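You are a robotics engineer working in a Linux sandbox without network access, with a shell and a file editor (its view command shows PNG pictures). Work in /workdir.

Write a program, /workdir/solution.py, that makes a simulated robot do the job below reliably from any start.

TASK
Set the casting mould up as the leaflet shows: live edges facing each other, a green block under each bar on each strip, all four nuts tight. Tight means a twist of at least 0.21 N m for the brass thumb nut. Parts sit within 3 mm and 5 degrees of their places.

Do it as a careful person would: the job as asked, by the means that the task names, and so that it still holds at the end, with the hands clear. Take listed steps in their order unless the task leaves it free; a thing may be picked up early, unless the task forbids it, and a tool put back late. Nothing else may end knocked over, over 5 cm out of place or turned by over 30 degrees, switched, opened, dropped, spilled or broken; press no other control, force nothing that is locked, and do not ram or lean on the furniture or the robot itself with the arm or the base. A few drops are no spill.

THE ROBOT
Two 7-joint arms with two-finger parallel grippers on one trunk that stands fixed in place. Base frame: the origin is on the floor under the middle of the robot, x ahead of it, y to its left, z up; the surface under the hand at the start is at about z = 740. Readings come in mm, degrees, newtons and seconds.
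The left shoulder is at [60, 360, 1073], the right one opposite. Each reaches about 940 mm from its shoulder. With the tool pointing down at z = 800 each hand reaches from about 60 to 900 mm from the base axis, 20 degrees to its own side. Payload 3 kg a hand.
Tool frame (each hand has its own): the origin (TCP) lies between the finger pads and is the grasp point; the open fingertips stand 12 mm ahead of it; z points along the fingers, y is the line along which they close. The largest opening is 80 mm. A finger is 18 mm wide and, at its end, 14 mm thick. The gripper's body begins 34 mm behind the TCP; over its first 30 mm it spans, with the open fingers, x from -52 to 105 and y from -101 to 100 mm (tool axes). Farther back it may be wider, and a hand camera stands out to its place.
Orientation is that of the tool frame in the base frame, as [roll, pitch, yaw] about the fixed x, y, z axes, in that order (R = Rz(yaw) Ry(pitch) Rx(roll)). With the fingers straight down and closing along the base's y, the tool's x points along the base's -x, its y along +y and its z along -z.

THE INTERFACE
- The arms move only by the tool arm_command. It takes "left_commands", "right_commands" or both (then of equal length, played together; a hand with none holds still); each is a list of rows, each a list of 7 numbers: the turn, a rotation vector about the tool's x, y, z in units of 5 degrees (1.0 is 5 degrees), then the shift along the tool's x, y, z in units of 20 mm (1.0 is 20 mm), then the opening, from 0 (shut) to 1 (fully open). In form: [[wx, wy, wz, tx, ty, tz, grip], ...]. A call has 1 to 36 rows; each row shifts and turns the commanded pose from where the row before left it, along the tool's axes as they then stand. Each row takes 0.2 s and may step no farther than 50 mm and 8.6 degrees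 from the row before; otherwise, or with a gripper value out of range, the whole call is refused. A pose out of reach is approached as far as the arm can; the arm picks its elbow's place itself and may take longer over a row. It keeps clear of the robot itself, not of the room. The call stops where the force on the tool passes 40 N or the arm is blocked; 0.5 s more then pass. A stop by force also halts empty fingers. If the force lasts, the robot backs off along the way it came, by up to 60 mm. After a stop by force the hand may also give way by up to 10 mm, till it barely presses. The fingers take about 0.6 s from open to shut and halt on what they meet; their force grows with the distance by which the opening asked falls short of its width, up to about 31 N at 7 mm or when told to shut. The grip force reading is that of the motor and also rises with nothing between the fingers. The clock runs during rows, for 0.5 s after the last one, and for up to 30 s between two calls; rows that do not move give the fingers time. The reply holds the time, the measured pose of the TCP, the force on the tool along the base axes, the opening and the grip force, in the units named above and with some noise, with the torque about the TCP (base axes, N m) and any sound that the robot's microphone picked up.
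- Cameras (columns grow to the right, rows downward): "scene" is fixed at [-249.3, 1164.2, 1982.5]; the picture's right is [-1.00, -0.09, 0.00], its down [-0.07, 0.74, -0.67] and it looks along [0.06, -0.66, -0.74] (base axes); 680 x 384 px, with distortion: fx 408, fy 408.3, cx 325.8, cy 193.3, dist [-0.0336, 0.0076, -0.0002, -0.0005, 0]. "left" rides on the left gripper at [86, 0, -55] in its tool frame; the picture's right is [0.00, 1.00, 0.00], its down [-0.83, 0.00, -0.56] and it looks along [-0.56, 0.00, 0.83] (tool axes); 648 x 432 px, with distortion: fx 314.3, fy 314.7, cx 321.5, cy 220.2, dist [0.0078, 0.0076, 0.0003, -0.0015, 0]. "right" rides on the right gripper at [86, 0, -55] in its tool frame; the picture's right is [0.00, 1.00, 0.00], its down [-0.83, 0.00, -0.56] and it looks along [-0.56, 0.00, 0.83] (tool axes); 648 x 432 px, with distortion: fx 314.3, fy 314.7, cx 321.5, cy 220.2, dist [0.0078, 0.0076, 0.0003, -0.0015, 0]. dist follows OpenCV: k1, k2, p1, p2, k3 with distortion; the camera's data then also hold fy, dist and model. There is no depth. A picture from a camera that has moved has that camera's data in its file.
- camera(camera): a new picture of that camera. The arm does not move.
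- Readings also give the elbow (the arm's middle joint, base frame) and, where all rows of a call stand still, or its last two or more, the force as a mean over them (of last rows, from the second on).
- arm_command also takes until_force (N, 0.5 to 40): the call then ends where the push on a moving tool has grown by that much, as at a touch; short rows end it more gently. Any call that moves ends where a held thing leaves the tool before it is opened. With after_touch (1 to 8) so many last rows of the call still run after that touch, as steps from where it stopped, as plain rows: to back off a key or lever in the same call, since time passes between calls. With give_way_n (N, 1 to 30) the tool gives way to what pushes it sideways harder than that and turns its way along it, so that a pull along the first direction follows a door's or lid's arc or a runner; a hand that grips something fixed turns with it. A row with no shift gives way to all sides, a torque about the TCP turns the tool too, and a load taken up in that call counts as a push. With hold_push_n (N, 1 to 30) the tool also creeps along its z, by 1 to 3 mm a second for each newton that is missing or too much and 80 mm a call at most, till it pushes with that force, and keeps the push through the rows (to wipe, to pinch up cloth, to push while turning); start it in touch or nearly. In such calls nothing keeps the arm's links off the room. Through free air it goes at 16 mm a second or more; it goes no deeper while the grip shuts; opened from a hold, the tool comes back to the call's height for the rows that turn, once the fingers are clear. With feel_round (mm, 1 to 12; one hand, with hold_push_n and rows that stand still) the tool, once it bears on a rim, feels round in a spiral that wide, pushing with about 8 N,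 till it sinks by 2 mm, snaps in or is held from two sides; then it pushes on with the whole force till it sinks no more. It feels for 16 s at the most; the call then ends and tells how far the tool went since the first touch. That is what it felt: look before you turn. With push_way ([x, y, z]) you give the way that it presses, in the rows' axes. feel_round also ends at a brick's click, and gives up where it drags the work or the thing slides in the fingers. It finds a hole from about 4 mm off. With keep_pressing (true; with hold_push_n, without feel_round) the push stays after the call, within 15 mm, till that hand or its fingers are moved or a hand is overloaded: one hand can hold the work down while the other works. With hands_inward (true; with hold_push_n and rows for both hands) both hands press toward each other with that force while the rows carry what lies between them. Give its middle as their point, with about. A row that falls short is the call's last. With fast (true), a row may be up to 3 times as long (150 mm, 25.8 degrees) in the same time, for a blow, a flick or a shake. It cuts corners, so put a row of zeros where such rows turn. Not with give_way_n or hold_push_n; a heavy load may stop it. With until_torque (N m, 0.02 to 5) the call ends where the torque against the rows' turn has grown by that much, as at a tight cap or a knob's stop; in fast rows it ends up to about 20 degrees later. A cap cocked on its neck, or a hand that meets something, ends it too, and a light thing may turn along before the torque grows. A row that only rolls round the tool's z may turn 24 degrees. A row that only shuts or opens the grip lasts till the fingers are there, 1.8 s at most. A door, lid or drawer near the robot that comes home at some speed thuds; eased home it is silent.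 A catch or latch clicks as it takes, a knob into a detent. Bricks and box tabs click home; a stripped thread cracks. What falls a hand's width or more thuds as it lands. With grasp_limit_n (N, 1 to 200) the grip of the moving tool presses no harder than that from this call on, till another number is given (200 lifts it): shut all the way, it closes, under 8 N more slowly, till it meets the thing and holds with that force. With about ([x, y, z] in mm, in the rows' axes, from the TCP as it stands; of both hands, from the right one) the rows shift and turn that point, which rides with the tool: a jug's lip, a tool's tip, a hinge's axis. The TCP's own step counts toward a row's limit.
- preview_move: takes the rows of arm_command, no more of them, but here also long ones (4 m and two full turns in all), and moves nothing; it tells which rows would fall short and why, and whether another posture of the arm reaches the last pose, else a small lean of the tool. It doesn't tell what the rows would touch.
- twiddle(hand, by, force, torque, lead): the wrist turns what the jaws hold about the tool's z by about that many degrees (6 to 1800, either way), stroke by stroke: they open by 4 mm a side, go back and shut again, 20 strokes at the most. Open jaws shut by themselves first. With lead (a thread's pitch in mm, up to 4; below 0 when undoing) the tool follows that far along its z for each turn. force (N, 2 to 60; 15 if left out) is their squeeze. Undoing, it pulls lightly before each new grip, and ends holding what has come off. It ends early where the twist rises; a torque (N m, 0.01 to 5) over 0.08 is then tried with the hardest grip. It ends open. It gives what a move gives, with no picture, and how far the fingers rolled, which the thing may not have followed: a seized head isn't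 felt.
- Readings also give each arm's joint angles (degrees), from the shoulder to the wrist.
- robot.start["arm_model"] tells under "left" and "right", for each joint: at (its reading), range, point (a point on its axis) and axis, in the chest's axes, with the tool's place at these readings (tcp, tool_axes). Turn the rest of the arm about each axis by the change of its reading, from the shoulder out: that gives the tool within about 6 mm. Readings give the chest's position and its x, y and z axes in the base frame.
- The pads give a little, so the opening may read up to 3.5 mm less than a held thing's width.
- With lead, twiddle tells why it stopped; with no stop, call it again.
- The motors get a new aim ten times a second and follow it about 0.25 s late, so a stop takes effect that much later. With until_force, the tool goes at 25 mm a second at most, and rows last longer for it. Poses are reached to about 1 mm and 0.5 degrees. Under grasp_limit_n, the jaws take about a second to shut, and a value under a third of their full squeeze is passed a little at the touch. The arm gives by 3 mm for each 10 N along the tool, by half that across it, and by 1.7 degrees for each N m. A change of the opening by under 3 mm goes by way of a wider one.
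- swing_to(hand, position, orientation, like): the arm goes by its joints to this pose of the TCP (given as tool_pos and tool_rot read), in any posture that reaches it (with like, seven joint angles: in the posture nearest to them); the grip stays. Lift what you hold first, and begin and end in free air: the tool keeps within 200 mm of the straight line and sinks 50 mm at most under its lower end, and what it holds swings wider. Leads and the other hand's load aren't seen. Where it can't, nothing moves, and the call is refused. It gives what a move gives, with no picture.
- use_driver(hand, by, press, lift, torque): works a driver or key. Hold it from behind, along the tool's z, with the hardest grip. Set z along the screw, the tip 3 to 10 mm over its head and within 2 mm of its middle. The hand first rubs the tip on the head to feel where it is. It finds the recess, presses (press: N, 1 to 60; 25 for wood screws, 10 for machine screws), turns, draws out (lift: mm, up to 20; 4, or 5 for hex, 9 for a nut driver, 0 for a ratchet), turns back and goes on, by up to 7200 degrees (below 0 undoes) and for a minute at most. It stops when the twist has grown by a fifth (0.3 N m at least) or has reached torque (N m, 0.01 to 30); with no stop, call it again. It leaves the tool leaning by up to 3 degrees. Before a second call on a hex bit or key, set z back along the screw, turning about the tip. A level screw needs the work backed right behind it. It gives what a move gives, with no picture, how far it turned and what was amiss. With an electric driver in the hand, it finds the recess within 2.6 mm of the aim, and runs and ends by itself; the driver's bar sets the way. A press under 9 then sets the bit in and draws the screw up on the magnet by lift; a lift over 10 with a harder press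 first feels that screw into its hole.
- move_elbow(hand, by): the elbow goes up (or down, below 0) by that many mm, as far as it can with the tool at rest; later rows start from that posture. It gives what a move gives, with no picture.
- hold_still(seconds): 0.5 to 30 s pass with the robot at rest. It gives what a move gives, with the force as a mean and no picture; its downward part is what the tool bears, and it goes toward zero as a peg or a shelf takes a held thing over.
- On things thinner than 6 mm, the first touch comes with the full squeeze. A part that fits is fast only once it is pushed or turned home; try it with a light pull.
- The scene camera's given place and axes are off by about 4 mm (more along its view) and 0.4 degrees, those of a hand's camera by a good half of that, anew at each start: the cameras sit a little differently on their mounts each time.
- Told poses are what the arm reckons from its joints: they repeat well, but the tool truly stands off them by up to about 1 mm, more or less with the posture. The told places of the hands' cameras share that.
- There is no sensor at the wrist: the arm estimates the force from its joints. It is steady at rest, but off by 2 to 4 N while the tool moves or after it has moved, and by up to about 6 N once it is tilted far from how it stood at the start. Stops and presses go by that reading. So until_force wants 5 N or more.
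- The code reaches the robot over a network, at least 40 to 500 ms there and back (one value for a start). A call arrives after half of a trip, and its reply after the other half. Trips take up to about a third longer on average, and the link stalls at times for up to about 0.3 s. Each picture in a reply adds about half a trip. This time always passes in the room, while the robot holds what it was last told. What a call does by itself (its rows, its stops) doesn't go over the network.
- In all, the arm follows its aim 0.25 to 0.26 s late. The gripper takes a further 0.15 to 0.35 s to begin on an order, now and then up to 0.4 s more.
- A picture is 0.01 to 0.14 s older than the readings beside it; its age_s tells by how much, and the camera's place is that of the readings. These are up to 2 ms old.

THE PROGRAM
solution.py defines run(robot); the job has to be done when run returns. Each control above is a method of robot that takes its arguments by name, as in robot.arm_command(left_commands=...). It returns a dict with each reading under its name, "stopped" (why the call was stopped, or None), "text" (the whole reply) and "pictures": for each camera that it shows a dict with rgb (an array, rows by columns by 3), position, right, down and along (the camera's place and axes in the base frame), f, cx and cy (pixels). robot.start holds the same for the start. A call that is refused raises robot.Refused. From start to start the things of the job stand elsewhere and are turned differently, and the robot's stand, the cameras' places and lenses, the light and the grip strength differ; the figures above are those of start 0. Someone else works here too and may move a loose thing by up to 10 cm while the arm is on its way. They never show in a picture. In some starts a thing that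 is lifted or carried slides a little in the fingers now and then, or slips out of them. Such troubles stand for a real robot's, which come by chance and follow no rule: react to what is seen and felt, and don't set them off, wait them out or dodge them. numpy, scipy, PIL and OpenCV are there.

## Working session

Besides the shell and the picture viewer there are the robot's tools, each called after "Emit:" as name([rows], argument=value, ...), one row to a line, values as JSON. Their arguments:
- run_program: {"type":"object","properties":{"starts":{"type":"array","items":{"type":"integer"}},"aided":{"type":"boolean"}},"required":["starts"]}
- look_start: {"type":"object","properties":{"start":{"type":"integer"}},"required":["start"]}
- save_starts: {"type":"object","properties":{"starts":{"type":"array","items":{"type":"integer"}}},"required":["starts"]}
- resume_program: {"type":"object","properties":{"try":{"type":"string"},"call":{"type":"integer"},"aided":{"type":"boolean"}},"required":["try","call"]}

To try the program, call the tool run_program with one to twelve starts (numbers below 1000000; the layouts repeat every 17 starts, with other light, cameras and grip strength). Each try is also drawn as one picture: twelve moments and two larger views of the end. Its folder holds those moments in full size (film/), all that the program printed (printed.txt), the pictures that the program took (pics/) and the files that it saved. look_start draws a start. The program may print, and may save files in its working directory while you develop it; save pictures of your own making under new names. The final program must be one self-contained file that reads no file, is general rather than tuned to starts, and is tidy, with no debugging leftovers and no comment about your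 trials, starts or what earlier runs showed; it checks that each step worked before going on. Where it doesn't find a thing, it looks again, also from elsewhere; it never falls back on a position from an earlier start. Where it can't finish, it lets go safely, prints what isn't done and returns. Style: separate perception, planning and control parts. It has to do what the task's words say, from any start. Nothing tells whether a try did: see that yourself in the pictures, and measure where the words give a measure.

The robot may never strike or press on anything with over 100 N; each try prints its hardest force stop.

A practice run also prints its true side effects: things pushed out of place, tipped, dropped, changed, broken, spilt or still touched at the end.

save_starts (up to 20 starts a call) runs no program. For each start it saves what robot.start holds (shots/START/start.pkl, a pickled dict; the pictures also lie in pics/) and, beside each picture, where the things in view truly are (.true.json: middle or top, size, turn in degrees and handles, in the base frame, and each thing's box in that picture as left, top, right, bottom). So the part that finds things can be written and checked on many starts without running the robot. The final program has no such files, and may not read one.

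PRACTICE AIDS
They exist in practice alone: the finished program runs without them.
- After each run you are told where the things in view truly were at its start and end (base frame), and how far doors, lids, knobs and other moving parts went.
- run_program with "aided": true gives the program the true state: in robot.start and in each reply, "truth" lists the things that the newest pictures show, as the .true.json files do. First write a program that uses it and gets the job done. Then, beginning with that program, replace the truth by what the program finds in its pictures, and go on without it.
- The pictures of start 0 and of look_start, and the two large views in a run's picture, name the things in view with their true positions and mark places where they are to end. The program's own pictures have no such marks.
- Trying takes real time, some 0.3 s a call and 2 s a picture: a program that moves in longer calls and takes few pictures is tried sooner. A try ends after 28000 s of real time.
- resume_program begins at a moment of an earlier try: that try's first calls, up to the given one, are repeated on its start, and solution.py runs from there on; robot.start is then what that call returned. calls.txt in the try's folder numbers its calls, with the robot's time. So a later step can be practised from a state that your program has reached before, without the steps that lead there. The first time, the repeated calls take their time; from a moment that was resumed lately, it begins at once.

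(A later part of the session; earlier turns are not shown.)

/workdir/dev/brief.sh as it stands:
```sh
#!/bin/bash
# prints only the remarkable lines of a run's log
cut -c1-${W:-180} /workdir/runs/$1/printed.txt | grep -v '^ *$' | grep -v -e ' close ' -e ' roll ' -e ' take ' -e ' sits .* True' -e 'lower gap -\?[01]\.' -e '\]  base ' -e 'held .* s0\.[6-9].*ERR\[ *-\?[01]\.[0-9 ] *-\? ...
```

Emit:
run_program(starts=[21,25,28,32,27,31,23,29], aided=true)

```text
start 21: the program ran to its end; ended at 1434 s after 826 calls; force stops 0; side effects: none; picture: runs/031_start21/film.png
truly, at the start (base frame, mm): mould base middle [826.0, 1.0, 787.0], turned -90.0 degrees; long mould wall middle [893.0, 215.0, 770.0], turned 179.0 degrees; short mould wall middle [725.0, 315.0, 770.0], turned -180.0 degrees; red live-edge strip middle [664.0, -58.0, 752.0], turned -76.0 degrees; hold-down bar middle [840.0, -366.0, 755.0], turned -180.0 degrees; long mould wall middle [800.0, 255.0, 770.0], turned 0.0 degrees; short mould wall middle [702.0, 434.0, 761.0], turned 8.0 degrees; yellow live-edge strip middle [840.0, -298.0, 761.0], turned -180.0 degrees; hold-down bar middle [840.0, -424.0, 755.0], turned -180.0 degrees; pressure block middle [674.0, -187.0, 755.0], turned 127.0 degrees; pressure block middle [824.0, -235.0, 760.0], turned 117.0 degrees; pressure block middle [753.0, -234.0, 760.0], turned -85.0 degrees; pressure block middle [618.0, -449.0, 751.0], turned 21.0 degrees; brass thumb nut middle [666.0, 137.0, 747.0], turned -131.0 degrees; brass thumb nut middle [723.0, 368.0, 756.0], turned -87.0 degrees; brass thumb nut middle [843.0, 292.0, 756.0], turned 74.0 degrees
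truly, at the end (base frame, mm): mould base middle [701.0, 3.0, 787.0], turned -90.0 degrees; long mould wall middle [645.0, 3.0, 773.0], turned 90.0 degrees; short mould wall middle [701.0, -103.0, 773.0], turned 180.0 degrees; red live-edge strip middle [672.0, 2.0, 770.0], turned 89.0 degrees; hold-down bar middle [701.0, -53.0, 810.0], turned 180.0 degrees; long mould wall middle [757.0, 3.0, 773.0], turned -90.0 degrees; short mould wall middle [702.0, 109.0, 773.0], turned 0.0 degrees; yellow live-edge strip middle [731.0, 3.0, 770.0], turned -90.0 degrees; hold-down bar middle [702.0, 57.0, 810.0], turned 180.0 degrees; pressure block middle [735.0, 57.0, 793.0], turned -16.0 degrees; pressure block middle [669.0, -52.0, 793.0], turned 71.0 degrees; pressure block middle [668.0, 59.0, 793.0], turned -135.0 degrees; pressure block middle [733.0, -51.0, 793.0], turned -25.0 degrees; brass thumb nut middle [778.0, -53.0, 823.0], turned 41.0 degrees; brass thumb nut middle [624.0, -52.0, 823.0], turned 160.0 degrees; brass thumb nut middle [778.0, 57.0, 823.0], turned 79.0 degrees
/-91 z 833.1 w 26.9 F [-0.9  2.  -0.2] Tz -0.37 
[815|1416]   close w 26.9 F [ 1.4  1.5 -0.2] Tz -0.22
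[816|1418]   roll 30 tw 98/84 z 832.7 w 27.7 F [-1.   1.5  0.5] Tz 0.35 
[824|1427]  base [701.2   3.8 758.1] h-90.6 t0.2 d [-1.1  0.2 -0.1  0. ]  ERR[0.2 0.8 0.1] t0
[824|1427]  confirm yellow strip NONE [731.8   3.6 769.1] h-90.6 t1.0
[824|1427]  confirm block NONE [668.3 -51.1 792.6] h-0.6 t2.0
[824|1427]  confirm block NONE [670.   61.  792.9] h7.5 t80.1
[824|1427]  confirm block NONE [732.7 -50.3 793. ] h-0.6 t3.2
The mould is set up and all four nuts are tight.
[826|1433] END 12:39:22

start 25: the program ran to its end; ended at 1439 s after 728 calls; force stops 0; side effects: none; picture: runs/031_start25/film.png
truly, at the start (base frame, mm): mould base middle [519.0, 34.0, 787.0], turned 95.0 degrees; long mould wall middle [550.0, 245.0, 770.0], turned -180.0 degrees; short mould wall middle [596.0, 450.0, 770.0], turned 52.0 degrees; red live-edge strip middle [590.0, -178.0, 761.0], turned -180.0 degrees; hold-down bar middle [590.0, -317.0, 755.0], turned -180.0 degrees; long mould wall middle [550.0, 305.0, 770.0], turned 0.0 degrees; short mould wall middle [625.0, 365.0, 770.0], turned -180.0 degrees; yellow live-edge strip middle [590.0, -248.0, 761.0], turned -180.0 degrees; hold-down bar middle [534.0, -364.0, 755.0], turned -5.0 degrees; pressure block middle [377.0, -71.0, 751.0], turned -14.0 degrees; brass thumb nut middle [476.0, 490.0, 747.0], turned 91.0 degrees; brass thumb nut middle [482.0, 432.0, 756.0], turned -156.0 degrees; brass thumb nut middle [377.0, 397.0, 747.0], turned -82.0 degrees; brass thumb nut middle [723.0, 416.0, 747.0], turned 46.0 degrees; timber parts board middle [550.0, -275.0, 744.0], turned -90.0 degrees; pink polishing cloth middle [797.0, -302.0, 765.0], its own corners [[826.0, -401.0, 747.0], [739.0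, -360.0, 747.0], [741.0, -209.0, 751.0], [821.0, -241.0, 745.0]], 30% lying open
truly, at the end (base frame, mm): mould base middle [518.0, 34.0, 787.0], turned 95.0 degrees; long mould wall middle [462.0, 29.0, 773.0], turned 95.0 degrees; short mould wall middle [527.0, -72.0, 773.0], turned -175.0 degrees; red live-edge strip middle [488.0, 32.0, 770.0], turned 95.0 degrees; hold-down bar middle [522.0, -21.0, 810.0], turned -175.0 degrees; long mould wall middle [575.0, 38.0, 773.0], turned -85.0 degrees; short mould wall middle [510.0, 139.0, 773.0], turned -175.0 degrees; yellow live-edge strip middle [548.0, 37.0, 770.0], turned -86.0 degrees; hold-down bar middle [515.0, 88.0, 810.0], turned -175.0 degrees; pressure block middle [489.0, -24.0, 793.0], turned -75.0 degrees; pressure block middle [557.0, -17.0, 793.0], turned -150.0 degrees; pressure block middle [481.0, 86.0, 793.0], turned 119.0 degrees; pressure block middle [548.0, 92.0, 793.0], turned 66.0 degrees; brass thumb nut middle [446.0, -28.0, 823.0], turned 130.0 degrees; brass thumb nut middle [591.0, 95.0, 823.0], turned -97.0 degrees; brass thumb nut middle [437.0, 82.0, 823.0], turned -96.0 degrees
oll 30 tw 35/58 z 832.4 w 28.4 F [-0.4 -1.8 -0.8] Tz -0.05 
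[716|1416]   roll 30 tw 5/32 z 832.5 w 28.1 F [-3.4 -0.5  0.1] Tz 0.17 
[717|1417]   roll 30 tw -25/5 z 832.5 w 26.6 F [ 1.1 -0.1 -0.5] Tz -0.01 
[718|1419]   roll 30 tw -55/-22 z 832.5 w 28.4 F [-0.7  2.1 -0.2] Tz -0.01 
[726|1430]  confirm block NONE [557.6 -18.  792.9] h4.7 t1.2
[726|1430]  confirm block NONE [481.9  84.9 793.3] h4.7 t2.3
[726|1430]  confirm block NONE [489.4 -24.2 793.3] h4.7 t0.8
[726|1430]  confirm block NONE [548.4  91.4 793.6] h4.7 t1.0
The mould is set up and all four nuts are tight.
[728|1438] END 12:38:41

start 28: the program ran to its end; ended at 1627 s after 817 calls; force stops 0; side effects: none; picture: runs/031_start28/film.png
truly, at the start (base frame, mm): mould base middle [458.0, 99.0, 787.0], turned -91.0 degrees; long mould wall middle [301.0, 134.0, 761.0], turned 76.0 degrees; short mould wall middle [277.0, 434.0, 761.0], turned 92.0 degrees; red live-edge strip middle [490.0, -128.0, 761.0], turned -180.0 degrees; hold-down bar middle [490.0, -267.0, 755.0], turned -180.0 degrees; long mould wall middle [602.0, 105.0, 761.0], turned 90.0 degrees; short mould wall middle [592.0, 429.0, 770.0], turned 159.0 degrees; yellow live-edge strip middle [490.0, -198.0, 761.0], turned -180.0 degrees; hold-down bar middle [490.0, -325.0, 755.0], turned -180.0 degrees; pressure block middle [341.0, -154.0, 760.0], turned 99.0 degrees; brass thumb nut middle [462.0, 352.0, 756.0], turned 106.0 degrees; brass thumb nut middle [407.0, 528.0, 747.0], turned -22.0 degrees; brass thumb nut middle [483.0, 439.0, 756.0], turned 64.0 degrees; brass thumb nut middle [458.0, 303.0, 756.0], turned 4.0 degrees; timber parts board middle [450.0, -225.0, 744.0], turned -90.0 degrees; pink polishing cloth middle [697.0, -252.0, 765.0], its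 own corners [[726.0, -351.0, 747.0], [639.0, -310.0, 747.0], [641.0, -159.0, 751.0], [721.0, -192.0, 745.0]], 30% lying open
truly, at the end (base frame, mm): mould base middle [457.0, 99.0, 787.0], turned -92.0 degrees; long mould wall middle [400.0, 101.0, 773.0], turned 88.0 degrees; short mould wall middle [453.0, -7.0, 773.0], turned -2.0 degrees; red live-edge strip middle [426.0, 100.0, 770.0], turned 88.0 degrees; hold-down bar middle [459.0, 155.0, 810.0], turned -2.0 degrees; long mould wall middle [513.0, 97.0, 773.0], turned -92.0 degrees; short mould wall middle [459.0, 205.0, 773.0], turned 178.0 degrees; yellow live-edge strip middle [486.0, 98.0, 770.0], turned -92.0 degrees; hold-down bar middle [456.0, 45.0, 810.0], turned -2.0 degrees; pressure block middle [426.0, 155.0, 793.0], turned -68.0 degrees; pressure block middle [490.0, 43.0, 793.0], turned -144.0 degrees; pressure block middle [421.0, 46.0, 793.0], turned -151.0 degrees; pressure block middle [492.0, 154.0, 793.0], turned -156.0 degrees; brass thumb nut middle [381.0, 156.0, 823.0], turned 25.0 degrees; brass thumb nut middle [532.0, 42.0, 823.0], turned -23.0 degrees; brass thumb nut middle [535.0, 152.0, 823.0], turned 51.0 degrees
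] Tz 0.23 
[804|1599]   roll 30 tw -122/-86 z 832.5 w 27.0 F [-1.1  0.8  4.3] Tz 0.46 
[806|1606]   close w 26.6 F [0.7 0.1 0.8] Tz 0.23
[807|1608]   roll 30 tw 73/86 z 831.4 w 27.8 F [0.6 0.5 0.8] Tz -0.01 
[815|1619]  confirm yellow strip NONE [486.1  98.6 770.6] h-92.0 t1.8
[815|1619]  confirm block NONE [425.9 155.8 794.1] h-0.2 t5.7
[815|1619]  confirm block NONE [420.8  47.2 793.8] h-0.5 t0.6
[815|1619]  confirm block NONE [491.1 153.8 794.3] h-1.7 t2.9
[815|1619]  confirm block NONE [489.6  44.2 793.2] h-1.7 t1.0
The mould is set up and all four nuts are tight.
[817|1627] END 12:44:02

start 32: the program ran to its end; ended at 1126 s after 642 calls; force stops 0; side effects: none; picture: runs/031_start32/film.png
truly, at the start (base frame, mm): mould base middle [582.0, -76.0, 787.0], turned -93.0 degrees; long mould wall middle [498.0, 391.0, 761.0], turned 3.0 degrees; short mould wall middle [415.0, 57.0, 761.0], turned -82.0 degrees; red live-edge strip middle [590.0, -278.0, 761.0], turned -180.0 degrees; hold-down bar middle [590.0, -417.0, 755.0], turned -180.0 degrees; long mould wall middle [550.0, 205.0, 770.0], turned 0.0 degrees; short mould wall middle [696.0, 326.0, 770.0], turned -17.0 degrees; yellow live-edge strip middle [590.0, -348.0, 761.0], turned -180.0 degrees; hold-down bar middle [590.0, -475.0, 755.0], turned -180.0 degrees; pressure block middle [369.0, -257.0, 751.0], turned -158.0 degrees; pressure block middle [454.0, -446.0, 760.0], turned -99.0 degrees; pressure block middle [437.0, -208.0, 751.0], turned 173.0 degrees; pressure block middle [366.0, -325.0, 751.0], turned -174.0 degrees; brass thumb nut middle [692.0, 101.0, 753.0], turned -7.0 degrees; brass thumb nut middle [509.0, 136.0, 757.0], turned 15.0 degrees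; brass thumb nut middle [408.0, 173.0, 759.0], turned -12.0 degrees
truly, at the end (base frame, mm): mould base middle [580.0, -78.0, 787.0], turned -93.0 degrees; long mould wall middle [636.0, -80.0, 773.0], turned -93.0 degrees; short mould wall middle [576.0, -183.0, 773.0], turned 177.0 degrees; red live-edge strip middle [550.0, -76.0, 770.0], turned 87.0 degrees; hold-down bar middle [583.0, -22.0, 810.0], turned 177.0 degrees; long mould wall middle [524.0, -75.0, 773.0], turned 87.0 degrees; short mould wall middle [585.0, 28.0, 773.0], turned -3.0 degrees; yellow live-edge strip middle [611.0, -78.0, 770.0], turned -93.0 degrees; hold-down bar middle [578.0, -132.0, 810.0], turned 177.0 degrees; pressure block middle [609.0, -133.0, 793.0], turned -123.0 degrees; pressure block middle [543.0, -130.0, 793.0], turned 80.0 degrees; brass thumb nut middle [654.0, -137.0, 823.0], turned 138.0 degrees; timber parts board middle [550.0, -375.0, 744.0], turned -90.0 degrees; jig jaw middle [642.0, 666.0, 746.0], turned 90.0 degrees
 0.5] Tz 0.62 
[630|1105]   roll 30 tw -38/-43 z 830.8 w 28.6 F [ 3.4 -0.4 -0.6] Tz 0.29 
[631|1107]   roll 30 tw -68/-70 z 830.6 w 27.1 F [ 1.  -1.5 -0.5] Tz 0.50 
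[632|1108]   roll 30 tw -98/-98 z 830.7 w 27.8 F [1.1 0.  0.1] Tz 0.10 
[640|1117]  base [578.8 -77.4 757.1] h-93.0 t0.0 d [-0.8 -0.5  0.   0. ]  ERR[-1.2  0.6 -0.9] t0
[640|1117]  confirm block NONE [614.7 -24.4 791.4] h-0.2 t0.3
[640|1117]  confirm block NONE [ 541.5 -130.1  791.6] h-3.0 t1.6
[640|1117]  confirm block NONE [ 608.3 -133.6  791. ] h-3.0 t1.9
The mould is set up and all four nuts are tight.
[642|1126] END 12:33:13

start 27: the program ran to its end; ended at 576 s after 416 calls; force stops 0; side effects: none; picture: runs/031_start27/film.png
truly, at the start (base frame, mm): mould base middle [484.0, 195.0, 787.0], turned -92.0 degrees; long mould wall middle [273.0, 428.0, 761.0], turned -89.0 degrees; short mould wall middle [572.0, 567.0, 770.0], turned 120.0 degrees; red live-edge strip middle [490.0, -28.0, 761.0], turned -180.0 degrees; hold-down bar middle [490.0, -167.0, 755.0], turned -180.0 degrees; long mould wall middle [450.0, 455.0, 770.0], turned 0.0 degrees; short mould wall middle [390.0, 661.0, 761.0], turned -97.0 degrees; yellow live-edge strip middle [490.0, -98.0, 761.0], turned -180.0 degrees; hold-down bar middle [490.0, -225.0, 755.0], turned -180.0 degrees; pressure block middle [352.0, 76.0, 751.0], turned -179.0 degrees; pressure block middle [260.0, 113.0, 751.0], turned -114.0 degrees; pressure block middle [343.0, -37.0, 760.0], turned 28.0 degrees; pressure block middle [276.0, -268.0, 751.0], turned 113.0 degrees; brass thumb nut middle [452.0, 573.0, 756.0], turned 146.0 degrees; brass thumb nut middle [302.0, 229.0, 747.0], turned -108.0 degrees; brass thumb nut middle [668.0, 541.0, 747.0], turned -74.0 degrees
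truly, at the end (base frame, mm): mould base middle [484.0, 195.0, 787.0], turned -92.0 degrees; long mould wall middle [427.0, 196.0, 773.0], turned 88.0 degrees; short mould wall middle [488.0, 300.0, 773.0], turned 178.0 degrees; red live-edge strip middle [454.0, 196.0, 770.0], turned 87.0 degrees; hold-down bar middle [490.0, -167.0, 755.0], turned -180.0 degrees; long mould wall middle [540.0, 193.0, 773.0], turned -92.0 degrees; short mould wall middle [480.0, 88.0, 773.0], turned 178.0 degrees; yellow live-edge strip middle [514.0, 194.0, 770.0], turned -92.0 degrees; hold-down bar middle [490.0, -225.0, 755.0], turned -180.0 degrees; pressure block middle [452.0, 251.0, 793.0], turned -25.0 degrees; pressure block middle [520.0, 248.0, 793.0], turned -26.0 degrees; pressure block middle [515.0, 139.0, 793.0], turned 115.0 degrees; pressure block middle [276.0, -268.0, 751.0], turned 113.0 degrees; brass thumb nut middle [452.0, 573.0, 756.0], turned 146.0 degrees; brass thumb nut middle [302.0, 229.0, 747.0], turned -108.0 degrees; brass thumb nut middle [668.0, 541.0, 747.0], turned -74.0 degrees
 0.  0. 10.] p0 tw[3.4 0.  0. ] -> slot [455.  152.1 793.2]
[393|545]  confirm block NONE [ 276.7 -267.1  751.1] h45.0 t0.3
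a block is not where it was
[404|557]  search block ['[ 276.8 -267.   750.5] h-135.0 t1.4 r0 s0.78 ERR[ 0.8  1.  -0.5] t0']
[404|557] missing {}
[404|557] plan block [ 276.8 -267.   751.3] h-135.0 t1.4 left c13 hold[ 0.  0. 10.] p0 tw[ 3.4 -0.  -0. ] -> slot [455.  152.1 793.2]
[410|564]  confirm block NONE [ 276.8 -267.   751.3] h-135.0 t1.4
a block is not where it was
Not done, still to be placed or tightened: block, bar, bar, nut, nut, nut, nut
[416|576] END 12:13:48

start 31: the program ran to its end; ended at 1082 s after 644 calls; force stops 0; side effects: none; picture: runs/031_start31/film.png
truly, at the start (base frame, mm): mould base middle [588.0, 19.0, 787.0], turned -90.0 degrees; long mould wall middle [550.0, 245.0, 770.0], turned -180.0 degrees; short mould wall middle [533.0, 359.0, 770.0], turned 20.0 degrees; red live-edge strip middle [590.0, -178.0, 761.0], turned -180.0 degrees; hold-down bar middle [534.0, -297.0, 755.0], turned -4.0 degrees; long mould wall middle [550.0, 305.0, 770.0], turned 0.0 degrees; short mould wall middle [755.0, 271.0, 761.0], turned -171.0 degrees; yellow live-edge strip middle [590.0, -248.0, 761.0], turned -180.0 degrees; hold-down bar middle [590.0, -375.0, 755.0], turned -180.0 degrees; pressure block middle [410.0, -158.0, 760.0], turned 110.0 degrees; pressure block middle [359.0, -84.0, 751.0], turned -82.0 degrees; pressure block middle [369.0, -284.0, 751.0], turned 46.0 degrees; brass thumb nut middle [381.0, 441.0, 747.0], turned 155.0 degrees; brass thumb nut middle [689.0, 377.0, 756.0], turned 98.0 degrees; brass thumb nut middle [433.0, 71.0, 747.0], turned -85.0 degrees; brass thumb nut middle [647.0, 206.0, 749.0], turned -67.0 degrees
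truly, at the end (base frame, mm): mould base middle [586.0, 18.0, 787.0], turned -91.0 degrees; long mould wall middle [530.0, 19.0, 773.0], turned 89.0 degrees; short mould wall middle [587.0, 124.0, 773.0], turned -1.0 degrees; red live-edge strip middle [556.0, 18.0, 770.0], turned 89.0 degrees; hold-down bar middle [586.0, -37.0, 810.0], turned 0.0 degrees; long mould wall middle [642.0, 18.0, 773.0], turned -91.0 degrees; short mould wall middle [585.0, -88.0, 773.0], turned 179.0 degrees; yellow live-edge strip middle [616.0, 18.0, 770.0], turned -91.0 degrees; hold-down bar middle [587.0, 73.0, 810.0], turned 179.0 degrees; pressure block middle [552.0, -37.0, 793.0], turned 42.0 degrees; pressure block middle [619.0, -37.0, 793.0], turned -173.0 degrees; pressure block middle [554.0, 74.0, 793.0], turned 25.0 degrees; pressure block middle [621.0, 73.0, 793.0], turned 114.0 degrees; brass thumb nut middle [510.0, 74.0, 823.0], turned 5.0 degrees; brass thumb nut middle [664.0, 72.0, 823.0], turned 103.0 degrees; brass thumb nut middle [508.0, -36.0, 823.0], turned 108.0 degrees
8.0 F [ 1.9 -0.3  2.3] Tz 0.37 
[630|1057]   roll 30 tw -104/-82 z 831.4 w 26.5 F [-1.5 -1.1  3.1] Tz 0.22 
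[632|1063]   close w 26.5 F [ 1.  -1.5  2.5] Tz 0.21
[633|1065]   roll 30 tw 91/92 z 830.7 w 26.5 F [-0.9 -0.7  2.1] Tz 0.59 
[634|1066]   roll 30 tw 61/64 z 830.8 w 27.8 F [1.8 0.5 0.3] Tz -0.02 
[642|1075]  base [584.7  18.  757.7] h-90.9 t0.1 d [ 0.  -1.1 -0.2 -0.2]  ERR[-1.3 -0.  -0.3] t0
[642|1075]  confirm block NONE [550.8 -36.6 792.2] h-0.3 t0.7
[642|1075]  confirm block NONE [617.7 -37.9 791.4] h-0.3 t2.7
The mould is set up and all four nuts are tight.
[644|1082] END 12:32:54

start 23: the program ran to its end; ended at 450 s after 167 calls; force stops 0; side effects: none; picture: runs/031_start23/film.png
truly, at the start (base frame, mm): mould base middle [436.0, 73.0, 787.0], turned 158.0 degrees; long mould wall middle [450.0, 295.0, 770.0], turned -180.0 degrees; short mould wall middle [536.0, 532.0, 767.0], turned -86.0 degrees; red live-edge strip middle [477.0, -137.0, 761.0], turned -5.0 degrees; hold-down bar middle [490.0, -267.0, 755.0], turned -180.0 degrees; long mould wall middle [450.0, 355.0, 770.0], turned 0.0 degrees; short mould wall middle [331.0, 582.0, 761.0], turned 122.0 degrees; yellow live-edge strip middle [514.0, -219.0, 761.0], turned -2.0 degrees; hold-down bar middle [506.0, -312.0, 755.0], turned -5.0 degrees; pressure block middle [315.0, -206.0, 760.0], turned -37.0 degrees; pressure block middle [281.0, -265.0, 751.0], turned 94.0 degrees; pressure block middle [369.0, -264.0, 760.0], turned 142.0 degrees; pressure block middle [335.0, -160.0, 760.0], turned -72.0 degrees; brass thumb nut middle [624.0, 459.0, 747.0], turned 124.0 degrees; brass thumb nut middle [406.0, 256.0, 751.0], turned -85.0 degrees; wall parts board middle [450.0, 385.0, 748.0], turned -90.0 degrees
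truly, at the end (base frame, mm): mould base middle [436.0, 73.0, 787.0], turned 158.0 degrees; long mould wall middle [450.0, 295.0, 770.0], turned -180.0 degrees; short mould wall middle [536.0, 532.0, 767.0], turned -86.0 degrees; red live-edge strip middle [466.0, -165.0, 761.0], turned -5.0 degrees; hold-down bar middle [490.0, -267.0, 755.0], turned -180.0 degrees; long mould wall middle [450.0, 355.0, 770.0], turned 0.0 degrees; yellow live-edge strip middle [514.0, -219.0, 761.0], turned -2.0 degrees; hold-down bar middle [506.0, -312.0, 755.0], turned -5.0 degrees; pressure block middle [315.0, -206.0, 760.0], turned -37.0 degrees; pressure block middle [281.0, -265.0, 751.0], turned 94.0 degrees; pressure block middle [369.0, -264.0, 760.0], turned 142.0 degrees; pressure block middle [335.0, -160.0, 760.0], turned -72.0 degrees; brass thumb nut middle [406.0, 256.0, 751.0], turned -85.0 degrees; wall parts board middle [450.0, 385.0, 748.0], turned -90.0 degrees; orange t-shirt middle [653.0, 633.0, 771.0], its own corners (two of the hem, then the upper outer ends) [[620.0, 623.0, 747.0], [649.0, 618.0, 741.0], [715.0, 549.0, 741.0], [629.0, 732.0, 742.0]], the middle of its top edge [700.0, 660.0, 742.0], 21% lying open; timber parts board middle [450.0, -225.0, 744.0], turned -90.0 degrees
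 h-5.4 t2.1 s0.62 d[ 0.3 -0.2 -0.6 -2.1  0.1 -0.1] ERR[-0.1 -0.4 -0.6] t0
there is no way to take a yellow strip
[157|432]  confirm yellow strip [ 513.7 -219.9  760.5] h-2.1 t0.4 s0.63 d[ 0.1  0.  -0.5  0.4 -0.   0. ] ERR[-0.3 -0.9 -0.5] t0
[163|440]  confirm red strip [ 465.7 -165.6  759.9] h-5.4 t2.1 s0.62 d[-0.2 -0.2 -1.1 -2.1  0.1  0. ] ERR[-0.3 -0.6 -1.1] t0
there is no way to take a yellow strip
Not done, still to be placed or tightened: yellow strip, red strip, long wall, long wall, short wall, short wall, block, block, block, block, bar, bar, nut, nut, nut, nut
[167|450] END 12:12:28

start 29: the program ran to its end; ended at 762 s after 527 calls; force stops 0; side effects: none; picture: runs/031_start29/film.png
truly, at the start (base frame, mm): mould base middle [472.0, 28.0, 787.0], turned -90.0 degrees; long mould wall middle [450.0, 245.0, 770.0], turned -180.0 degrees; short mould wall middle [274.0, 206.0, 761.0], turned -105.0 degrees; red live-edge strip middle [490.0, -178.0, 761.0], turned -180.0 degrees; hold-down bar middle [490.0, -317.0, 755.0], turned -180.0 degrees; long mould wall middle [434.0, 414.0, 770.0], turned 90.0 degrees; short mould wall middle [636.0, 429.0, 766.0], turned 6.0 degrees; yellow live-edge strip middle [467.0, -257.0, 761.0], turned -173.0 degrees; hold-down bar middle [490.0, -375.0, 755.0], turned -180.0 degrees; pressure block middle [334.0, -154.0, 760.0], turned 44.0 degrees; pressure block middle [303.0, -28.0, 751.0], turned 52.0 degrees; pressure block middle [281.0, -302.0, 751.0], turned 163.0 degrees; pressure block middle [359.0, -388.0, 760.0], turned -175.0 degrees; brass thumb nut middle [345.0, 364.0, 757.0], turned -39.0 degrees; brass thumb nut middle [297.0, 54.0, 747.0], turned 29.0 degrees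; brass thumb nut middle [589.0, 493.0, 747.0], turned -66.0 degrees
truly, at the end (base frame, mm): mould base middle [471.0, 27.0, 787.0], turned -90.0 degrees; long mould wall middle [415.0, 26.0, 773.0], turned 90.0 degrees; short mould wall middle [472.0, -79.0, 773.0], turned -180.0 degrees; red live-edge strip middle [441.0, 25.0, 770.0], turned 90.0 degrees; hold-down bar middle [471.0, 82.0, 810.0], turned 180.0 degrees; long mould wall middle [528.0, 27.0, 773.0], turned -90.0 degrees; short mould wall middle [471.0, 133.0, 773.0], turned 0.0 degrees; yellow live-edge strip middle [501.0, 26.0, 770.0], turned -90.0 degrees; hold-down bar middle [473.0, -27.0, 810.0], turned 1.0 degrees; pressure block middle [506.0, -27.0, 793.0], turned -45.0 degrees; pressure block middle [439.0, -27.0, 793.0], turned -82.0 degrees; pressure block middle [505.0, 82.0, 793.0], turned -16.0 degrees; pressure block middle [438.0, 82.0, 793.0], turned -175.0 degrees; brass thumb nut middle [345.0, 364.0, 757.0], turned -39.0 degrees; brass thumb nut middle [395.0, -28.0, 831.0], turned -72.0 degrees; brass thumb nut middle [589.0, 493.0, 747.0], turned -66.0 degrees
.4] 
[516|744]   press [ 1.4 -0.4  8.3] F [ 0.9 -0.7  7.1] T [0.5 0.1 0.2] 
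[517|746]   press [ 1.  -1.5  8.4] F [-1.1 -2.3  5.7] T [ 1.1 -1.1 -0.3] 
[518|747]   press [ 0.3  0.1 -0.2] F [-3.9  1.3  7.5] T [-2.   0.9  1.1] 
[519|748]   close w 26.5 F [-3.7  3.7  5.6] Tz -0.04
[521|754] SHORT ['rm can: row 13 (row 13: joint 1, 7 at its end (1 is at the shoulder); short by 2.0 mm and 8.0 degrees)'] [163.9, -39.6, -117.6, 130.6, -54.8, 43.6, 118.9]
the fingers have lost a nut on its stud
the left arm fell short
Not done, still to be placed or tightened: nut, nut, nut, nut
[527|762] END 12:20:36
```

```bash
cd /workdir; grep -h WALL runs/031_*/printed.txt | tr '\n' ' '; echo; for s in 23 27 29; do echo "=== $s"; W=200 dev/brief.sh 031_start$s | head -60; done
```

```text
[0|0] WALL 12:00:34 [0|0] WALL 12:00:32 [0|0] WALL 12:00:28 [0|0] WALL 11:59:51 [0|0] WALL 12:00:27 [0|0] WALL 11:59:52 [0|0] WALL 11:59:52 [0|0] WALL 11:59:56 
=== 23
[0|0] WALL 12:00:32
[48|72] missing {}
[56|111]  confirm red strip NONE [ 477.2 -133.4  759.4] h-8.8 t4.3
a red strip is not where it was
[67|126]  search red strip ['[ 465.9 -165.9  760.4] h-5.5 t2.2 r0 s0.74 ERR[-0.1 -0.9 -0.6] t0']
[67|126] missing {}
[79|172]  confirm red strip [ 466.1 -165.4  759.6] h-5.3 t2.1 s0.58 d[ 0.1  0.5 -1.4 -2.   0.3  0.2] ERR[ 0.1 -0.4 -1.4] t0
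[121|307]  confirm red strip [ 465.6 -165.4  759.8] h-5.3 t2.1 s0.57 d[-0.  -0.1 -1.2 -2.1  0.2  0.1] ERR[-0.4 -0.4 -1.2] t0
[135|353]  confirm red strip [ 465.7 -165.2  759.5] h-5.3 t2.0 s0.59 d[ 0.1  0.3 -1.5 -2.   0.3  0. ] ERR[-0.3 -0.2 -1.5] t0
Not done, still to be placed or tightened: yellow strip, red strip, long wall, long wall, short wall, short wall, block, block, block, block, bar, bar, nut, nut, nut, nut
[167|450] END 12:12:28
=== 27
[0|0] WALL 11:59:51
[48|56] missing {}
[78|128]  confirm yellow strip [491.1 -96.5 759.9] h179.9 t0.5 s0.55 d[-0.2 -1.  -1.1  0.5 -0.2 -0.1] ERR[ 1.1  1.5 -1.1] t0
[88|142]  held yellow strip s0.59 n38 d(tool)[ 0.3 -0.1  0.2] rot[ 0.  -0.  -0.1] in tool [-22.2  -3.1  14.5] ERR[ 0.8  0.5 -0. ] t1
[112|173]  held long wall s0.76 n29 d(tool)[-0.   0.4  3.2] rot[-0.4  0.1 -0.1] in tool [ 0.2  0.4 26.7] ERR[-0.2  0.8  3. ] t1
[114|175]  held long wall s0.73 n27 d(tool)[ 0.  -0.1 -0. ] rot[ 0.1  0.  -0. ] in tool [ 0.2  0.3 26.7] ERR[0.1 0.6 3.6] t0
[135|212]  held long wall s0.56 n34 d(tool)[-0.1  0.4  0.3] rot[ 0.8 -0.2 -0.2] in tool [67.   0.  39.3] ERR[0.5 1.4 0.7] t1
[137|214]  held long wall s0.59 n34 d(tool)[-0.1  0.2  0.1] rot[ 0.3  0.2 -0.1] in tool [67.   0.2 39.3] ERR[0.5 1.6 1. ] t1
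[149|228]  sits long wall False [-1.4 56.9 17.2] h-0.1 t1.9
a long wall doesn't sit right
[163|245]  held long wall s0.76 n26 d(tool)[ 0.   0.2 -0.1] rot[-0.3  0.1 -0.1] in tool [ 0.7  0.3 23.3] ERR[1.1 1.2 2.7] t1
[165|247]  held long wall s0.69 n27 d(tool)[ 0.   0.1 -0. ] rot[-0.1  0.  -0. ] in tool [ 0.7  0.4 23.2] ERR[0.9 1.2 2.9] t1
[182|272] SWING left [-6.8, -1.9, -16.1, 122.4, -0.5, 59.6, -22.8]
[239|354]  held block s0.57 n19 d(tool)[-0.1  0.9 -0.2] rot[-0.2  0.3  0. ] in tool [-0.1  0.8  9.6] ERR[-0.2  1.3 -0.5] t1
[259|381]  held block s0.55 n19 d(tool)[-0.1  0.9 -0.2] rot[-0.   0.2  0. ] in tool [0.1 0.9 9.7] ERR[ 0.1  1.8 -0.7] t0
[261|382]  held block s0.51 n17 d(tool)[0.1 0.1 0. ] rot[-0.2  0.2 -0. ] in tool [0.2 1.  9.7] ERR[ 0.   2.  -0.6] t0
[279|410]  held block s0.55 n19 d(tool)[-0.1  0.9 -0.2] rot[-0.   0.3  0. ] in tool [-0.3  0.9 10. ] ERR[ 0.3  1.2 -0.4] t0
[281|412]  held block s0.49 n18 d(tool)[-0.2  0.1 -0.1] rot[-0.1  0.2  0. ] in tool [-0.4  1.   9.8] ERR[-0.6  1.6 -0.8] t1
a block is not where it was
[302|437]  search block ['[ 276.9 -267.   750.9] h-135.5 t1.6 r0 s0.76 ERR[ 0.9  1.  -0.1] t0']
[302|437] missing {}
a block is not where it was
[319|457]  search block ['[ 277.  -266.9  751. ] h-135.1 t1.5 r0 s0.73 ERR[ 1.   1.1 -0. ] t0']
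[319|457] missing {}
a block is not where it was
[336|477]  search block ['[ 276.9 -266.8  751.1] h-0.0 t1.6 r0 s0.75 ERR[0.9 1.2 0.1] t0']
[336|477] missing {}
a block is not where it was
[353|496]  search block ['[ 276.9 -267.   750.8] h-0.0 t1.4 r0 s0.79 ERR[ 0.9  1.  -0.2] t0']
[353|496] missing {}
a block is not where it was
[370|515]  search block ['[ 276.6 -267.   750.7] h-0.0 t1.6 r0 s0.76 ERR[ 0.6  1.  -0.3] t0']
[370|515] missing {}
a block is not where it was
[387|536]  search block ['[ 276.7 -267.1  750.6] h45.0 t0.3 r0 s0.71 ERR[ 0.7  0.9 -0.4] t0']
[387|536] missing {}
a block is not where it was
[404|557]  search block ['[ 276.8 -267.   750.5] h-135.0 t1.4 r0 s0.78 ERR[ 0.8  1.  -0.5] t0']
[404|557] missing {}
a block is not where it was
Not done, still to be placed or tightened: block, bar, bar, nut, nut, nut, nut
[416|576] END 12:13:48
=== 29
[0|0] WALL 11:59:52
[48|51] missing {}
[62|90]  held red strip s0.94 n31 d(tool)[-0.   2.   1.8] rot[ 0.   0.3 -2.7] in tool [7.4 2.9 6.8] ERR[1.  1.2 2. ] t0
[107|142] STOP stopped in row 1 (left hand): the held thing left the tool; the commanded pose is now the measured one
the left arm was stopped: stopped in row 1 (left hand): the held thing left the tool; the commanded pose is now the measured one
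[119|153]  search long wall ['[449.7 245.4 769.4] h179.9 t0.7 r0 s0.80 ERR[ 0.7 -0.6 -0.6] t0']
[119|153] missing {}
[139|187]   lower gap 3.7 xy [-0.  -0.1] F [ 0.4 -0.8 -0.1] T [1.  0.2 1. ] stopped in row 7 (
   (1 presses)
[148|200]  confirm long wall [436.5 414.3 768.9] h89.5 t6.3 s0.49 d[ 0.6  1.2 -2.4  1.2 -0.3  0. ] ERR[ 2.5  0.3 -1.1] t0
[162|222]   lower gap 5.5 xy [ 1.3 -0. ] F [ 1.1 -0.4 -1.4] T [0.4 1.8 0.3] stopped in row 7 (
   (2 presses)
[207|280] STOP stopped in row 5 (right hand): the held thing left the tool; the commanded pose is now the measured one
the right arm was stopped: stopped in row 5 (right hand): the held thing left the tool; the commanded pose is now the measured one
[219|292]  search short wall ['[271.2 203.7 760.4] h75.8 t1.7 r0 s0.90 ERR[-0.8  0.7 -0.6] t0']
[219|292] missing {}
[343|459]  confirm bar [ 490.4 -374.2  755.3] h0.3 t1.4 s0.48 d[-0.3  1.3  0.3 -1.1  0.8  0.5] ERR[  0.4 -57.2   0.3] t0
[346|464]   lower gap 10.8 xy [0.5 0.3] F [-1.  -0.9 -0.7] T [ 1.6 -1.3  1.6] stopped in row 8 (
the hand met something on its way down to a bar
[357|476]   lower gap 10.4 xy [ 0.7 -0.3] F [-0.9  0.9 -1.4] T [-1.4 -0.2 -0.5] stopped in row 7 (
the hand met something on its way down to a bar
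[365|484]  confirm bar NONE [ 490.4 -374.2  755. ] h0.4 t0.0
a bar is not where it was
[376|495]  search bar ['[ 430.4 -361.1  754.6] h0.0 t0.8 r0 s0.89 ERR[ 0.4 -0.1 -0.4] t0']
[376|495] missing {}
[389|521] SWING right [0.1, -32.8, -0.3, 152.1, 0.0, 60.7, 0.0]
[394|532]   lower gap 8.5 xy [-0.7 -0.2] F [-1.3  1.1 -3.1] T [ 0.8 -3.3  0.4] stopped in row 17 
   (1 presses)
[413|557]   lower gap 31.2 xy [0.7 0.2] F [-1.3  0.  -1. ] T [ 2.2 -2.9  1. ] stopped in row 8 (
   (3 presses)
[438|594] STOP stopped in row 3 (left hand): the held thing left the tool; the commanded pose is now the measured one
lifting a nut failed: stopped in row 3 (left hand): the held thing left the tool; the commanded pose is now the measured one
[450|608]  search nut ['[386.9 497.4 747. ] h0.0 t1.6 r0 s0.92 ERR[ 41.9 133.4 -10. ] t7']
[450|608] missing {}
[466|632]  held nut s0.84 n39 d(tool)[0.2 0.7 0.4] rot[-0.1  0.3  0. ] in tool [0.6 0.7 8.8] ERR[  26.4   96.9 -107.8] t0
[468|634]   lower gap 9.6 xy [ 0.6 -0.5] F [-1.1  0.6 -0.7] T [ 0.4 -0.8  0.8] stopped in row 7 (
   (3 presses)
[507|732]   lower gap 9.7 xy [-1.1 -0.2] F [-1.1 -0.7  1.2] T [ 2.6 -0.4  0.3] stopped in row 7 (
   (11 presses)
[521|754] SHORT ['rm can: row 13 (row 13: joint 1, 7 at its end (1 is at the shoulder); short by 2.0 mm and 8.0 degrees)'] [163.9, -39.6, -117.6, 130.6, -54.8, 43.6, 118.9]
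the fingers have lost a nut on its stud
the left arm fell short
Not done, still to be placed or tightened: nut, nut, nut, nut
[527|762] END 12:20:36
```

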